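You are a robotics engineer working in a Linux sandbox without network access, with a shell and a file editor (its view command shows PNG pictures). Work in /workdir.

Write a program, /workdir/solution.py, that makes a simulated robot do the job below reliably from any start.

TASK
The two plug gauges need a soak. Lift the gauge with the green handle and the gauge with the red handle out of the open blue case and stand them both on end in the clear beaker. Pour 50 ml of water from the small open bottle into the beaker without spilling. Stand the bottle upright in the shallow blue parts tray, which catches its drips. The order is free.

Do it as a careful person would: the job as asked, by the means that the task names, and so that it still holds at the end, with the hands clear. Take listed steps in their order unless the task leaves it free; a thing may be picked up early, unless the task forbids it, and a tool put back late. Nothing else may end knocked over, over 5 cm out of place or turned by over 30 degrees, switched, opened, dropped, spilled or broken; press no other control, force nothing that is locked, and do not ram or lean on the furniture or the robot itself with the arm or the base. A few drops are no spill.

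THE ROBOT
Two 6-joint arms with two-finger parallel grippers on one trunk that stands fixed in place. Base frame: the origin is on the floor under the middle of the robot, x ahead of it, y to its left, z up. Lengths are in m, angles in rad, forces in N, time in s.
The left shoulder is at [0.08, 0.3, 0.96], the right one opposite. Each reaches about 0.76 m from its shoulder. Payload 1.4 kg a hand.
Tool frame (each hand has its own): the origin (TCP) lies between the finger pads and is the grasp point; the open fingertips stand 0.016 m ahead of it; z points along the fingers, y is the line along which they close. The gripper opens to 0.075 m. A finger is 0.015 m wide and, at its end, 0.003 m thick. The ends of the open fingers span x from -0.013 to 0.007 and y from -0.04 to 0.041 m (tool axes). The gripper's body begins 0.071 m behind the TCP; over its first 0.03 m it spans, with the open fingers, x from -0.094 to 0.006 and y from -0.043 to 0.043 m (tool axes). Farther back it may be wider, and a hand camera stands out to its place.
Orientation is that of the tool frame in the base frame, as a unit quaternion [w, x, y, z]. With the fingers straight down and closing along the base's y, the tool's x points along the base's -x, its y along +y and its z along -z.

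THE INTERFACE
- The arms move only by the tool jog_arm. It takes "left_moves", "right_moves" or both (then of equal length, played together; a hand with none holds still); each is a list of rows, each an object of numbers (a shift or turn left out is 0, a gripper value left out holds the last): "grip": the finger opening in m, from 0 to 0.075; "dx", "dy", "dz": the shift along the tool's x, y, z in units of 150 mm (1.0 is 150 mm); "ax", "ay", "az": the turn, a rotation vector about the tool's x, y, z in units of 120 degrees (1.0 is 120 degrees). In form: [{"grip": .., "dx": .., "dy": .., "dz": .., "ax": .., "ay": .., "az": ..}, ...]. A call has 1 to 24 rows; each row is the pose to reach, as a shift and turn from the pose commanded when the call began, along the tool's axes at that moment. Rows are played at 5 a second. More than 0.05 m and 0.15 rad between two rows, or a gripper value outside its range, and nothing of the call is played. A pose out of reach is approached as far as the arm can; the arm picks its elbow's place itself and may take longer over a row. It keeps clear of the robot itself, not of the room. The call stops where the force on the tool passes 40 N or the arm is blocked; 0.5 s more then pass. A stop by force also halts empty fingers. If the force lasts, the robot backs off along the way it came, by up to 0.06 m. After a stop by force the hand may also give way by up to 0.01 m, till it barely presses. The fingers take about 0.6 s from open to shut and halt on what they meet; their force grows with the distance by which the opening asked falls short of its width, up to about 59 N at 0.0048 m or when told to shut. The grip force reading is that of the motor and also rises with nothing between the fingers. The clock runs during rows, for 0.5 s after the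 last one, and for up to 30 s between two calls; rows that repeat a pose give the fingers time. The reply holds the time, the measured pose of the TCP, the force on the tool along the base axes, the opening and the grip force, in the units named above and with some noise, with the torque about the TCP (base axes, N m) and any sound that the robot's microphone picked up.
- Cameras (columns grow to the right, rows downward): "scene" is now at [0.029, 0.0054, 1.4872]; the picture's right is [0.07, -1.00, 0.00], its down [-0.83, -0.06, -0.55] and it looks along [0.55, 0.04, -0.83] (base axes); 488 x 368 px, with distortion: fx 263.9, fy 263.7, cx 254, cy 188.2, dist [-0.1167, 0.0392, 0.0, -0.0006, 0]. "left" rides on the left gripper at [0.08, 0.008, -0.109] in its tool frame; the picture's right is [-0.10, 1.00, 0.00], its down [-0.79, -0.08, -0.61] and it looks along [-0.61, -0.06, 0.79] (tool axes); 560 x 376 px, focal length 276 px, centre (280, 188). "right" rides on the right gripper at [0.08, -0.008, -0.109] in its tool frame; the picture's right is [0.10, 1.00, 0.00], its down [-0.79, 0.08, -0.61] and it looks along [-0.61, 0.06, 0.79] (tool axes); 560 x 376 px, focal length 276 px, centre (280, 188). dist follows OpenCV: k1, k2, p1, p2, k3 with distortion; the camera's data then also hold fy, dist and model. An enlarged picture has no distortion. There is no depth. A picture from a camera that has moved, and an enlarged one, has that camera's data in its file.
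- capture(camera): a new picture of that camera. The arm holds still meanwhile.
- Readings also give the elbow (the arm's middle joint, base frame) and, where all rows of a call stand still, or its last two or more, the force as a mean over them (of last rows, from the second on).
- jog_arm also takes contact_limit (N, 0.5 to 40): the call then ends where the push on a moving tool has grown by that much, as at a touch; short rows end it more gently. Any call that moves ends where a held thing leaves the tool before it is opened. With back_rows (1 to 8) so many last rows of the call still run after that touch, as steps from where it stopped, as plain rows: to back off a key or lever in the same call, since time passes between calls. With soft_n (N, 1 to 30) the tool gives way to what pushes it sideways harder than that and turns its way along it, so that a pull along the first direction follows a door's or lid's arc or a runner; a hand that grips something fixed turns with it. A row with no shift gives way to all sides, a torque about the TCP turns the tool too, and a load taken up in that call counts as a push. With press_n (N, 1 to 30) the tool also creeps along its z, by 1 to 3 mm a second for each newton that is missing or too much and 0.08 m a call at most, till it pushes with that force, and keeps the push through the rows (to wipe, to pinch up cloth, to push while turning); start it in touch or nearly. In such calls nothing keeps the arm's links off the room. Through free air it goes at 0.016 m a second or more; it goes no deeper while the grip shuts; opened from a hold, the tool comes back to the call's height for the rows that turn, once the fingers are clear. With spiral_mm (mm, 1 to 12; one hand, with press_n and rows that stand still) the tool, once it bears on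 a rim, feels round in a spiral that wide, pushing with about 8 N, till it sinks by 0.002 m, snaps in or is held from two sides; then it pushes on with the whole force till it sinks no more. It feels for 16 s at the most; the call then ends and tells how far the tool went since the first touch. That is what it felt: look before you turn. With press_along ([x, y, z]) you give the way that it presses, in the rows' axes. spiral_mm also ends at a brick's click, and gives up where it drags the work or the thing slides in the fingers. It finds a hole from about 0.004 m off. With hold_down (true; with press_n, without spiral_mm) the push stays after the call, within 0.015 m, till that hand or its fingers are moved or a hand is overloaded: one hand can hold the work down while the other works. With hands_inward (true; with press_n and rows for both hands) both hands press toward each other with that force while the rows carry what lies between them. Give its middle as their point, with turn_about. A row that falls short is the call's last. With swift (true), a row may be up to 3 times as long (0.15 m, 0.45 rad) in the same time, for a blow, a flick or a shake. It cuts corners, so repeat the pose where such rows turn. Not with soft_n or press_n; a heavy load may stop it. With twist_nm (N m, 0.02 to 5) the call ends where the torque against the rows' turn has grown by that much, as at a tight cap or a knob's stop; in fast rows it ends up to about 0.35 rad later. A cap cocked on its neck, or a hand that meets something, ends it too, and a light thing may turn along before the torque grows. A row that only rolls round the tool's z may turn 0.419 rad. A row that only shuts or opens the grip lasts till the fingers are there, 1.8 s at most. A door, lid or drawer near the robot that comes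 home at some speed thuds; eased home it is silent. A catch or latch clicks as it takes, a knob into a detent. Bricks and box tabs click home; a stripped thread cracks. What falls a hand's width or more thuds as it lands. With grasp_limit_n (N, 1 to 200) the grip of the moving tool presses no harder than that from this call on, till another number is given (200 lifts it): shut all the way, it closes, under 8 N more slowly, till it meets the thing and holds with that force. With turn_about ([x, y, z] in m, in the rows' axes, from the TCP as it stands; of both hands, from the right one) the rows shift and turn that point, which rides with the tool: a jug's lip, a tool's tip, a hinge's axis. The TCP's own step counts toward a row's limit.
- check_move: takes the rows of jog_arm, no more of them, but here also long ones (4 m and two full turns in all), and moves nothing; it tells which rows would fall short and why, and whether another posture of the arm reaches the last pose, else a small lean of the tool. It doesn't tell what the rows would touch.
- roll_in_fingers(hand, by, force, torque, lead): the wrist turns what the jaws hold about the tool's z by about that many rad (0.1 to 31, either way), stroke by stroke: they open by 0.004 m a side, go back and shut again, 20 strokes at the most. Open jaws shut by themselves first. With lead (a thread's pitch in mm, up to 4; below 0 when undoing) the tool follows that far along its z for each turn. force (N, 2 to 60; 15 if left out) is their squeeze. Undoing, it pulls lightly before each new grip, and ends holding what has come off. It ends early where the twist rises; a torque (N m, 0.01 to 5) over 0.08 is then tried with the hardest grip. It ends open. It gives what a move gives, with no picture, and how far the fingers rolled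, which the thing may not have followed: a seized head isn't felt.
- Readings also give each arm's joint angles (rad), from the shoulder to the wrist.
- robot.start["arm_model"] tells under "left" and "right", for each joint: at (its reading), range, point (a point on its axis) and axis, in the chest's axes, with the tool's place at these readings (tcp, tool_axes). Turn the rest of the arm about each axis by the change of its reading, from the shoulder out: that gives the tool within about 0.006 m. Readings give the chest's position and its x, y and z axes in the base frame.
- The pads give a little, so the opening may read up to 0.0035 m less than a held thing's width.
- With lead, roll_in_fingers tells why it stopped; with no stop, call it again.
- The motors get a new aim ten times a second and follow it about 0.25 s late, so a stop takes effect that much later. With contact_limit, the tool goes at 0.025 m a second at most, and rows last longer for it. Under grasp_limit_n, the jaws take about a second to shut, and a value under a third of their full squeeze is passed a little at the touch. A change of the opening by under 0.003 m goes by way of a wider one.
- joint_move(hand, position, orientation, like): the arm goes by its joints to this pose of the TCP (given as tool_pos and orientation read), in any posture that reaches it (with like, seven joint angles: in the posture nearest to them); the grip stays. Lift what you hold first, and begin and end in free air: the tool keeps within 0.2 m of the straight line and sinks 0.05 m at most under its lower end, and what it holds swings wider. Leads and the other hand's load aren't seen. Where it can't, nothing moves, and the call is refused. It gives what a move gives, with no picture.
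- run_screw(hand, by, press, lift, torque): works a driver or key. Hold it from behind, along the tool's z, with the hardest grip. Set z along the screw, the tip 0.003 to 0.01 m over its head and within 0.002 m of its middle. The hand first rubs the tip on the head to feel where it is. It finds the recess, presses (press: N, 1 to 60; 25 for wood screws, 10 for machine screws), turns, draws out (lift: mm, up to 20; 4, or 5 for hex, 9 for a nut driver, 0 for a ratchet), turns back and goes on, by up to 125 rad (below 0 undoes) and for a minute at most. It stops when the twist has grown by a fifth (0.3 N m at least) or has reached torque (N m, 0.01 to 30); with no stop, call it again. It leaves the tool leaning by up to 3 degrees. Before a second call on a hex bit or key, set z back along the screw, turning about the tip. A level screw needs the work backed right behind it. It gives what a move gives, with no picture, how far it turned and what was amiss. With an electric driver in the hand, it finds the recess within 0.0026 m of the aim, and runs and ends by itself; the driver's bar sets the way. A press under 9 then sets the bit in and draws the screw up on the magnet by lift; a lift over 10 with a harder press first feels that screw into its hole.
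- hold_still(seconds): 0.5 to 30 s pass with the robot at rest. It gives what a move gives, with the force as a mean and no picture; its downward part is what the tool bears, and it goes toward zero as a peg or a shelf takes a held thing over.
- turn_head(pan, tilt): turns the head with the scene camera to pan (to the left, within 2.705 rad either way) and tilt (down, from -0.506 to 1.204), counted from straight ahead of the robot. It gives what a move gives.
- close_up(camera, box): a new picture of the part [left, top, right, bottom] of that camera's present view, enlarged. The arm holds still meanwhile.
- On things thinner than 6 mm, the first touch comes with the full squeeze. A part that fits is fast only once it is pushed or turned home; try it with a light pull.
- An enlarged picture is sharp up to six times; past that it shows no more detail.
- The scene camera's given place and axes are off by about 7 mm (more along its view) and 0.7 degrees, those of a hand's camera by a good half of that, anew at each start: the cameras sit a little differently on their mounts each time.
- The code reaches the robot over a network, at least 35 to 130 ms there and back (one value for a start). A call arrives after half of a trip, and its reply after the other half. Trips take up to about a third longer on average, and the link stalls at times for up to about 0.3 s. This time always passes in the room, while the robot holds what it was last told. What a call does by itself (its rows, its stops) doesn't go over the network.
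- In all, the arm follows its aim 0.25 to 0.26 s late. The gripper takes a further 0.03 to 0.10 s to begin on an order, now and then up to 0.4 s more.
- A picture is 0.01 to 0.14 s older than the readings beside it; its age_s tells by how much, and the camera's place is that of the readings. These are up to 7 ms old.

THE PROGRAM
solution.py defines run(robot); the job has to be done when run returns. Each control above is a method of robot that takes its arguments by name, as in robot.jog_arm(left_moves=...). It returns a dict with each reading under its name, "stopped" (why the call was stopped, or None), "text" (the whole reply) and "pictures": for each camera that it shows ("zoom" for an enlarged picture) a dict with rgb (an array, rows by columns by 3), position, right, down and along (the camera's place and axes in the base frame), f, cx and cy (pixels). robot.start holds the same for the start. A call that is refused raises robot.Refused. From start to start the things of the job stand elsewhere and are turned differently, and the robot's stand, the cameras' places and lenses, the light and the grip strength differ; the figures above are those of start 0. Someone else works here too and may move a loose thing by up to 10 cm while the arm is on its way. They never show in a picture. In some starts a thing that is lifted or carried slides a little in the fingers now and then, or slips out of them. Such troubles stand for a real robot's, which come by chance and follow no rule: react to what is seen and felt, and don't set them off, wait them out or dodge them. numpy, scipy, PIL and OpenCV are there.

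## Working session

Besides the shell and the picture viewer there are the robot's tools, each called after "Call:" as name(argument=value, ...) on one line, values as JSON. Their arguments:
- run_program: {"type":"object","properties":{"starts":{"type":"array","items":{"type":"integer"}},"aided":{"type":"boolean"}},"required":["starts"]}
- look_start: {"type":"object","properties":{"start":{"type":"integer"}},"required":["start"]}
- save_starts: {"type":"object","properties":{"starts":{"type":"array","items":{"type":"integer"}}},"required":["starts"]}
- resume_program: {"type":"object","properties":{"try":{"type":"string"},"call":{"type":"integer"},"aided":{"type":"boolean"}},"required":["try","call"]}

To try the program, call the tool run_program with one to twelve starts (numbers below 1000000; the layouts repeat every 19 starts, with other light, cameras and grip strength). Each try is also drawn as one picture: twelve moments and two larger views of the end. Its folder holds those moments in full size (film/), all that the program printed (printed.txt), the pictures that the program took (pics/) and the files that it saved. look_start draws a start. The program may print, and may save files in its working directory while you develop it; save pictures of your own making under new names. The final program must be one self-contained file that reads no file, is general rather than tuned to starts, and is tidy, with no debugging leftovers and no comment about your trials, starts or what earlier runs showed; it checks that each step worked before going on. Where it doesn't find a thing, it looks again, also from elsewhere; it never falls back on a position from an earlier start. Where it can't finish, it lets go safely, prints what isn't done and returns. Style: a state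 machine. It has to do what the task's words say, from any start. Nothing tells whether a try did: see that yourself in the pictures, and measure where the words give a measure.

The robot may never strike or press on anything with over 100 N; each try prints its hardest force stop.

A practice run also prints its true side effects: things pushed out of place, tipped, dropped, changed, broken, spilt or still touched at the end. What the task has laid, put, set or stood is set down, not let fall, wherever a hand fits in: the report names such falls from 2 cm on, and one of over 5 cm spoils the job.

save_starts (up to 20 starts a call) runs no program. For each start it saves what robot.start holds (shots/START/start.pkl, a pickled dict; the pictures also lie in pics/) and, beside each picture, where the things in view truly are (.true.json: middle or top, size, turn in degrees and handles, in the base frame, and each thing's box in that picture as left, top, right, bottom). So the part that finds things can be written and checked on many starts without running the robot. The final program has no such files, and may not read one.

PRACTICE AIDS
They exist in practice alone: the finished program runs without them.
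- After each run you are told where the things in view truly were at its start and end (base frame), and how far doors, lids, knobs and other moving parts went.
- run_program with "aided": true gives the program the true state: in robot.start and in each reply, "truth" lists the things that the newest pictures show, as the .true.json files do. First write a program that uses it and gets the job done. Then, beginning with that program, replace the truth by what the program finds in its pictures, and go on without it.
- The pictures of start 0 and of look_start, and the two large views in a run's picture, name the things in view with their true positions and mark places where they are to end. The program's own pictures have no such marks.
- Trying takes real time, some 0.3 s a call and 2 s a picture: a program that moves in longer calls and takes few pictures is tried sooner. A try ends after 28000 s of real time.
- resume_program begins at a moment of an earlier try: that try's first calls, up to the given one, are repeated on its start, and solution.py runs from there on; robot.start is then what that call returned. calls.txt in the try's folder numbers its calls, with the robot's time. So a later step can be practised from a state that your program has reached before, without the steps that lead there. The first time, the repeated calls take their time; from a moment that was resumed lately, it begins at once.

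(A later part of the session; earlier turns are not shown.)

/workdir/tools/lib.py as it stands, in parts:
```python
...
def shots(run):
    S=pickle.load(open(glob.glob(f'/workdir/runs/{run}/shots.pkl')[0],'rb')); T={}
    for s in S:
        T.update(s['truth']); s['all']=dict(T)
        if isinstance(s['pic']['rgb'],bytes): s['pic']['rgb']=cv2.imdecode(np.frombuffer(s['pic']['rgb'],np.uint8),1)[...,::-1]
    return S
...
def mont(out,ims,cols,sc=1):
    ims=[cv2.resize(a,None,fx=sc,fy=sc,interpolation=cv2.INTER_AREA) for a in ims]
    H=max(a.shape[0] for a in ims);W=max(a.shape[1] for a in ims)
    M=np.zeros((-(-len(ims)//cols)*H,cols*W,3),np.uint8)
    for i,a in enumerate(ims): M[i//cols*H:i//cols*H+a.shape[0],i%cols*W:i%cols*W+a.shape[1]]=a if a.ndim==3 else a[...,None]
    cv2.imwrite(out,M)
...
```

```bash
cd /workdir && awk '/== seek_gauge/{p=1} p' runs/022_start7/log.txt | grep -v "fit_rim\|fit_standing_b\|== survey\|fit_lying\|fit_near_gauge\|set_gap" | cut -c1-200 | sed -n 14,90p
```

```text
[103 279s] == carry_gauge stand the red gauge
[103 279s] plan_gauge_stand 45/34 /34 /34 score 16.6 room 6.2 [] foot [16.  -0.2 12. ] lean 0
[104 288s] fit_held_gauge [-1.9 -0.   1.1] 0.2deg 0.80 end [-3.  -0.   7.6] slant 34 est-true [-19.   -2.1  10. ] lean 0 true tilt 87 z [0.995, 1.076] at [17.   1.2]
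[106 288s] sight_gauge 45/34 error [4.4 0.4 4.7] est-true [-14.7  -1.7  14.7]
[106 288s] plan_gauge_stand 45/34 /34 /34 score 17.1 room 6.7 [] foot [16.  -0.2 12. ] lean 0
[106 291s] creep off [ 0.3 -0.6 -9.3] lag [-0.7 -2.2 -8.2] elbow 1.08
[108 291s] sight_gauge 45/35 error [ 4.4 -0.4  4.7] est-true [-14.4  -2.3  15.6]
[108 297s] creep off [-1.   0.6 -6.3] lag [-1.3 -1.6 -4.8] elbow 1.40
[108 297s] == aim_gauge stand the red gauge
[109 297s] fit_held_gauge [-0.3  0.   0.1] 0.1deg 0.81 end [-3.3  0.1  7.4] slant 34 est-true [-13.6  -1.9  15.2] lean 1 true tilt 87 z [0.911, 0.992] at [12.   2.2]
[111 297s] sight_gauge 45/35 error [ 3.2 -0.5  3.6] est-true [-14.8  -2.   14.1]
[112 297s] fit_near_rim 0.57 el 4 rim off [-13.7   0.3  11.5] tilt [1.2 2. ]
[112 297s] learn_error right [16.4 -1.6 -8. ] [ 2.  -1.2  0. ] scene off [15.6  4.2  0. ] held est-true [-0.7 -1.7  2.8]
[112 297s] plan_gauge_stand 45/34 /34 /34 score 16.8 room 6.4 [] foot [16.  -0.2 12. ] lean 0
[112 303s] creep off [-0.3  0.2 -4. ] lag [-1.4 -1.3 -3. ] elbow 1.23
[113 303s] fit_held_gauge [ 0.6 -0.  -0.1] 0.4deg 0.78 end [-2.7 -0.2  7.7] slant 34 est-true [-1.4 -1.1  2.8] lean 1 true tilt 85 z [0.925, 1.007] at [12.  12.2]
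[114 303s] likeness 0.73
[115 303s] sight_gauge 45/35 error [15.8 -1.7 -8.5] est-true [-2.  -1.2  2.3]
[116 303s] fit_near_rim 0.76 el 17 rim off [-0.3 -0.4  1.2] tilt [-2.5 -3.8]
[116 303s] learn_error right [ 17.7   1.1 -10.4] [-1.8  1.3 -0. ] scene off [15.6  4.2  0. ] held est-true [-2.  -1.3 -0.1]
[116 303s] == stand_gauge stand the red gauge
[116 308s] creep off [-0.   0.1  0.5] lag [-2.1 -0.3 -3.8] elbow 1.47
[117 308s] fit_held_gauge [-0.4  0.  -0.1] 0.1deg 0.91 end [-3.1 -0.2  7.5] slant 34 est-true [-0.1 -4.2 -0.8] lean 1 true tilt 89 z [0.904, 0.985] at [11.  15.2]
[117 309s] creep off [-0.8 -0.3  3.2] lag [-2.9 -0.6 -0.6] elbow 1.50
[122 322s] find_standing_gauge red foot [10.8 14.4  4. ] top [10.8 14.4 84. ] lean 0 est-true [ 0.8 -0.8 -0. ] true tilt 90 z [0.884, 0.964] at [10.  15.2]
[122 322s] inspect_beaker ml 0.0 case [ 0.53  -0.148] tray [0.452 0.227] bottle [0.629 0.276] beaker [0.528 0.032]
[122 322s] == seek_gauge stand the green gauge
[124 322s] plan_slant 34
[124 322s] == grip_gauge stand the green gauge
[127 346s] lower_till_touch True at [ 0.5381 -0.1373  0.9065] lag 0.1 pressing [0.5 2.8 6.9] steps [1.6 2.1 1.  0.5]
[127 348s] squeeze right 0.0135 short [-0.2  3.7  6.6]
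[128 350s] fit_held_gauge [4.3 0.  1.3] 0.8deg 0.69 end [25.6 -1.7 15. ] slant -12 est-true [-17.9  -3.4   6.8] lean 89 true tilt 30 z [0.916, 0.936] at [  28.  -176.8]
[128 350s] == lay_gauge stand the green gauge
[129 359s] fit_held_gauge [-0.1 -0.  -0.6] 0.1deg 0.74 end [25.6 -1.2 15. ] slant -12 est-true [-15.2  -0.8   2. ] lean 92 true tilt 15 z [1.011, 1.03] at [ -72.  -317.8]
[130 369s] lower_till_touch True at [ 0.4403 -0.2967  0.897 ] lag -0.1 pressing [1.4 2.  6.6] steps [3.6 0.6 2.6 3.4 3.7 0.2 0.1]
[130 372s] == grip_gauge stand the green gauge
[131 389s] lower_till_touch True at [ 0.4363 -0.3319  0.9003] lag 2.8 pressing [ 2.3  1.6 11.3] steps [ 3.3  1.7  3.9  0.3  0.2 -0. ]
[131 391s] squeeze right 0.0138 short [ 3.6  1.3 11.1]
[132 392s] fit_held_gauge [-2.5 -0.  -2.4] 1.8deg 0.93 end [-3.2 -1.5  7.4] slant 34 est-true [-18.7  -5.9   8.3] lean 91 true tilt 32 z [0.908, 0.928] at [ -67.  -316.8]
[132 392s] == carry_gauge stand the green gauge
[132 392s] plan_gauge_stand 45/34 /34 /34 score 13.1 room 3.8 [5.4] foot [-1.9  3.  16. ] lean 0
[133 402s] fit_held_gauge [-1.3 -0.   1.2] 0.0deg 0.64 end [-4.3 -0.2  6.7] slant 34 est-true [-2.4 -2.7 -0.2] lean 0 true tilt 89 z [1.005, 1.085] at [-4.   5.2]
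[135 402s] sight_gauge 46/34 error [19.8  2.9 -8.2] est-true [-0.3 -0.8  2.1]
[135 402s] plan_gauge_stand 45/34 /34 /34 score 12.9 room 4.2 [3.7] foot [ 0.  0. 16.] lean 0
[135 405s] creep off [-0.3 -0.  -0.8] lag [-2.   1.  -0.2] elbow 1.19
[137 405s] sight_gauge 46/35 error [18.4  6.  -9.4] est-true [ 1.  -0.3  0.9]
[137 410s] creep off [ 0.6  0.4 -4.2] lag [-1.4  0.7 -4.1] elbow 1.49
[137 410s] == aim_gauge stand the green gauge
[138 410s] fit_held_gauge [-0.1  0.   0.6] 0.7deg 0.71 end [-4.3  0.   6.7] slant 34 est-true [-0.3  1.4  1.5] lean 1 true tilt 89 z [0.929, 1.009] at [-0.  -0.8]
[140 410s] sight_gauge 46/35 error [ 17.4   4.3 -10.5] est-true [-1.4 -0.3  0.5]
[141 410s] fit_near_rim 0.59 el 16 rim off [ 0.3  0.3 -0.1] tilt [-2.7 -3.7]
[141 410s] learn_error right [18.8  6.3 -9.7] [-5.5  4.  -0. ] scene off [15.6  4.2  0. ] held est-true [-1.9 -0.9  0.8]
[141 410s] plan_gauge_stand 73/34 /34 /34 score 13.1 room 4.3 [4.2] foot [ 0.  0. 16.] lean 0
[141 416s] creep off [2.5 0.9 2.9] lag [0.8 2.1 5.1] elbow 1.36
[142 416s] fit_held_gauge [-4.2 -0.   0.1] 0.0deg 0.72 end [-7.8  0.2  4.3] slant 34 est-true [-1.3 -4.1  4. ] lean 1 true tilt 95 z [0.938, 1.019] at [4.  5.2]
[144 416s] sight_gauge 73/34 error [ 17.9  11.1 -10.4] est-true [-2.2  0.7  3.3]
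[145 416s] fit_near_rim 0.54 el 10 rim off [-0.7  0.4  0.5] tilt [1.4 3.4]
[145 416s] learn_error right [ 17.5   8.1 -11.1] [-2.1  2.6  0. ] scene off [15.6  4.2  0. ] held est-true [-1.7 -0.1  3.2]
[145 416s] plan_gauge_stand 45/37 /37 /37 score 10.2 room 4.3 [4.4] foot [-4.   0.1 19. ] lean 3
[145 422s] creep off [-0.1  0.8  6.3] lag [-1.6  1.   3.7] elbow 1.43
[146 422s] fit_held_gauge [ 3.2 -0.  -0.4] 0.4deg 0.64 end [-5.2 -0.5  6.1] slant 34 est-true [-3.5  4.9 -0.9] lean 3 true tilt 88 z [0.939, 1.02] at [ 2.  -5.8]
[148 422s] sight_gauge 45/37 error [ 15.6   2.4 -13.2] est-true [-5.4 -0.9 -3. ]
[149 422s] fit_near_rim 0.72 el 16 rim off [-2.8  1.5 -3.8] tilt [1.1 0.5]
[149 422s] learn_error right [17.5  0.4 -9.6] [-1.6  1.6  0. ] scene off [15.6  4.2  0. ] held est-true [-2.8 -2.5  0.7]
[149 422s] plan_gauge_stand 45/34 /34 /34 score 12.5 room 3.6 [3.7] foot [ 0.  0. 16.] lean 0
[149 427s] creep off [0.7 0.2 1.2] lag [-1.1  0.2 -0.4] elbow 1.46
[150 427s] fit_held_gauge [-3.5 -0.   0.5] 0.0deg 0.53 end [-8.   0.1  4.2] slant 34 est-true [-2.9 -1.8  5.5] lean 0 true tilt 90 z [0.935, 1.015] at [3.  2.2]
[152 427s] SETBACK the head does not see the gauge over the beaker
[152 427s] == recover stand the green gauge
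[157 436s] find_standing_gauge red foot [ 3.3 25.8  4. ] top [  9.9 -23.8  66.4] lean 39 est-true [-0.4  1.7 -2.8] true tilt 112 z [0.881, 0.954] at [ 7.  -0.8]
[157 436s] inspect_beaker ml 0.0 case [ 0.535 -0.147] tray [0.452 0.227] bottle [0.629 0.276] beaker [0.528 0.031]
[157 436s] == carry_gauge stand the green gauge
[157 436s] plan_gauge_stand 73/34 /34 /34 score 7.2 room 1.2 [1.9] foot [ 6.1  8.9 16. ] lean 0
[158 446s] fit_held_gauge [ 4.2 -0.   0. ] 0.3deg 0.76 end [-4.6  0.1  6.5] slant 34 est-true [-2.  -2.6  0.3] lean 0 true tilt 89 z [1.0, 1.081] at [-7.  11.2]
[160 446s] sight_gauge 73/34 error [18.6  3.6 -9.4] est-true [-1.2 -0.1  1.4]
[160 446s] plan_gauge_stand 73/37 /37 /25 score 9.6 room 3.2 [4.6] foot [ 6.1 11.9 16. ] lean 3
[160 450s] creep off [ 2.1  0.4 -2.4] lag [-0.1  0.7 -0.9] elbow 1.27
```

```bash
cd /workdir && grep -B12 "does not see" runs/022_start4/log.txt | cut -c1-200;  grep -B26 "does not come" runs/022_start10/log.txt | cut -c1-200; grep -B6 -A3 "has been moved" runs/022_start10/log.txt | cut -c1-200; cat > /tmp/b2.py <<'E'
exec(open('/workdir/tools/lib.py').read())
S=shots('022_start7'); ims=[S[i]['pic']['rgb'][...,::-1] for i in (139,147,151)]+[S[i]['pic']['rgb'][::-1,::-1,::-1][:368,36:524] for i in (137,145,149)]
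import re
n=int(re.search(r'\[(\d+) \d+s\] SETBACK the head',open('/workdir/runs/022_start4/log.txt').read())[1])
S=shots('022_start4'); ims+=[S[i]['pic']['rgb'][...,::-1] for i in range(n-9,n) if S[i]['cam']=='scene' and S[i]['zoom']]
mont('/workdir/view/a.png',ims,3)
E
python /tmp/b2.py
```

```text
[157 435s] plan_gauge_stand 46/34 /34 /22 score 13.4 room 4.7 [4.2] foot [-4.   0.1 16. ] lean 0
[157 438s] creep off [-0.5  0.7 -1.2] lag [-1.8 -0.6 -4.9] elbow 1.17
[159 438s] sight_gauge 46/23 error [ 2.5 22.7 -6.1] est-true [ 4.7  0.4 -2.4]
[159 443s] creep off [ 0.  -2.3 -1.7] lag [-0.7 -2.5 -1.7] elbow 0.95
[159 443s] == aim_gauge stand the green gauge
[160 443s] fit_held_gauge [-0.2 -0.  -0.2] 0.1deg 0.76 end [-1.7 -0.1  8.4] slant 34 est-true [ 2.6  3.  -1.1] lean 1 true tilt 91 z [0.931, 1.012] at [-5.5 -8.6]
[162 443s] sight_gauge 46/35 error [ 4.  18.1 -4.8] est-true [ 4.1 -1.6  0.2]
[163 443s] fit_near_rim 0.51 el 10 rim off [ 0.8 -0.8  0.7] tilt [2.3 1.1]
[163 443s] learn_error right [ 1.6 18.2 -6.2] [0.8 0.8 0. ] scene off [-1.6 18.7  0. ] held est-true [ 3.4 -0.7 -0.8]
[163 443s] plan_gauge_stand 46/34 /29 /22 score 13.1 room 4.6 [4.2] foot [-4.   0.1 16. ] lean 0
[163 448s] creep off [-0.5  0.5  3.3] lag [-1.1 -0.8 -7.4] elbow 1.00
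[164 448s] fit_held_gauge [0.3 0.  0.1] 0.6deg 0.59 end [-1.4 -0.3  8.6] slant 34 est-true [ 3.8 -1.5  0.3] lean 4 true tilt 92 z [0.94, 1.021] at [-10.5  -3.6]
[166 448s] SETBACK the head does not see the gauge over the beaker
[101 284s] creep off [ 1.9 -1.5  1.5] lag [-1.4 -0.6  0. ] elbow 1.03
[103 284s] sight_gauge 50/18 error [ -3.2 -14.5  -5.9] est-true [-14.   -1.9  11.3]
[103 289s] creep off [0.6 0.2 1.5] lag [-0.5 -0.7  2.1] elbow 0.96
[103 289s] == aim_gauge stand the red gauge
[104 289s] fit_held_gauge [ 0.2 -0.   0.3] 0.9deg 0.53 end [-1.6  0.3  8.7] slant 30 est-true [-12.1  -0.1  11.8] lean 5 true tilt 93 z [0.932, 1.013] at [10.1 -2.2]
[106 289s] sight_gauge 50/25 error [ -2.8 -16.1  -5.8] est-true [-11.7  -1.6  12. ]
[107 289s] fit_near_rim 0.57 el 6 rim off [-11.4  -1.2  10.1] tilt [-0.  -0.2]
[107 289s] learn_error right [  8.6 -14.7 -15.9] [-0.2  0.   0. ] scene off [ 2.5 -9.1  0. ] held est-true [-0.3 -0.4  1.9]
[107 289s] plan_gauge_stand 50/30 /25 /18 score 16.3 room 6.4 [] foot [16. -0. 12.] lean 0
[107 295s] creep off [ 0.4 -0.1 -7.7] lag [-0.6 -0.8 -6.6] elbow 0.86
[108 295s] fit_held_gauge [-0.6  0.  -0. ] 0.1deg 0.57 end [-2.1  0.2  8.4] slant 30 est-true [-0.4 -0.6  2. ] lean 4 true tilt 92 z [0.932, 1.013] at [8.1 9.8]
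[110 295s] sight_gauge 50/26 error [  8.3 -15.7 -16.4] est-true [-0.7 -1.5  1.5]
[111 295s] fit_near_rim 0.52 el 9 rim off [-1.8  2.3 -4.9] tilt [-1.3  0.5]
[111 295s] learn_error right [ 11.1 -18.4 -11.6] [0.3 1.3 0. ] scene off [ 2.5 -9.1  0. ] held est-true [ 1.2 -3.9  6.2]
[111 295s] plan_gauge_stand 50/30 /25 /18 score 15.9 room 6.0 [] foot [16. -0. 12.] lean 0
[111 300s] creep off [ 0.2  1.  -1.5] lag [-0.3 -0.2 -9. ] elbow 0.87
[112 300s] fit_held_gauge [-5.3  0.  -0.6] 0.1deg 0.50 end [-6.7 -0.3  5.8] slant 30 est-true [ 0.5 -4.2 12.5] lean 4 true tilt 93 z [0.933, 1.014] at [ 7.1 13.8]
[114 300s] sight_gauge 50/26 error [  5.  -16.6 -17.8] est-true [-5.6 -2.4  6.2]
[115 300s] fit_near_rim 0.50 el 9 rim off [-1.2  2.4 -6. ] tilt [-0.7  1.3]
[115 300s] learn_error right [  6.8 -20.  -11.8] [1.6 2.  0. ] scene off [ 2.5 -9.1  0. ] held est-true [-3.2 -5.  12.3]
[115 300s] plan_gauge_stand 50/30 /25 /18 score 13.8 room 4.9 [] foot [16. -0. 16.] lean 0
[115 306s] creep off [  0.   -0.  -15.3] lag [-1.6 -1.  -8.9] elbow 0.86
[116 306s] fit_held_gauge [6.2 0.  0. ] 0.2deg 0.70 end [-1.3 -0.3  8.9] slant 30 est-true [-3.7 -4.3  6.5] lean 4 true tilt 92 z [0.919, 1.0] at [11.1 13.8]
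[118 306s] sight_gauge 50/26 error [  4.6 -18.3 -13.8] est-true [-5.9 -2.6  4.5]
[119 306s] fit_near_rim 0.54 el 2 rim off [ 1.2 -0.1 -1.7] tilt [0.4 2.6]
[119 306s] learn_error right [  3.2 -19.9 -12. ] [4.2 1.7 0.1] scene off [ 2.5 -9.1  0. ] held est-true [-7.1 -2.2  6.8]
[119 306s] SETBACK the gauge does not come to rest over its spot
[91 258s] learn_error right [ -3.2 -22.1 -10.7] [ 0.9  1.  -0. ] scene off [ 3.1 -9.   0. ] held est-true [-12.8  -5.8   8.2]
[91 258s] plan_gauge_stand 50/30 /25 /18 score 16.3 room 6.4 [] foot [16. -0. 12.] lean 0
[91 263s] creep off [ 0.9  0.8 -3.2] lag [-1.4 -0.2 -5.2] elbow 0.77
[92 263s] fit_held_gauge [-0.4 -0.   0.1] 0.1deg 0.54 end [-1.9  0.   8.5] slant 30 est-true [-5.9 -5.5  8.4] lean 4 true tilt 92 z [0.93, 1.011] at [14.1 15.8]
[93 263s] likeness 0.68
[93 263s] likeness 0.30
[93 263s] SETBACK the beaker has been moved
[93 263s] == recover stand the red gauge
[93 266s] == survey look round
[96 271s] fit_standing_bottle [0.4883 0.2236] 0.41
```

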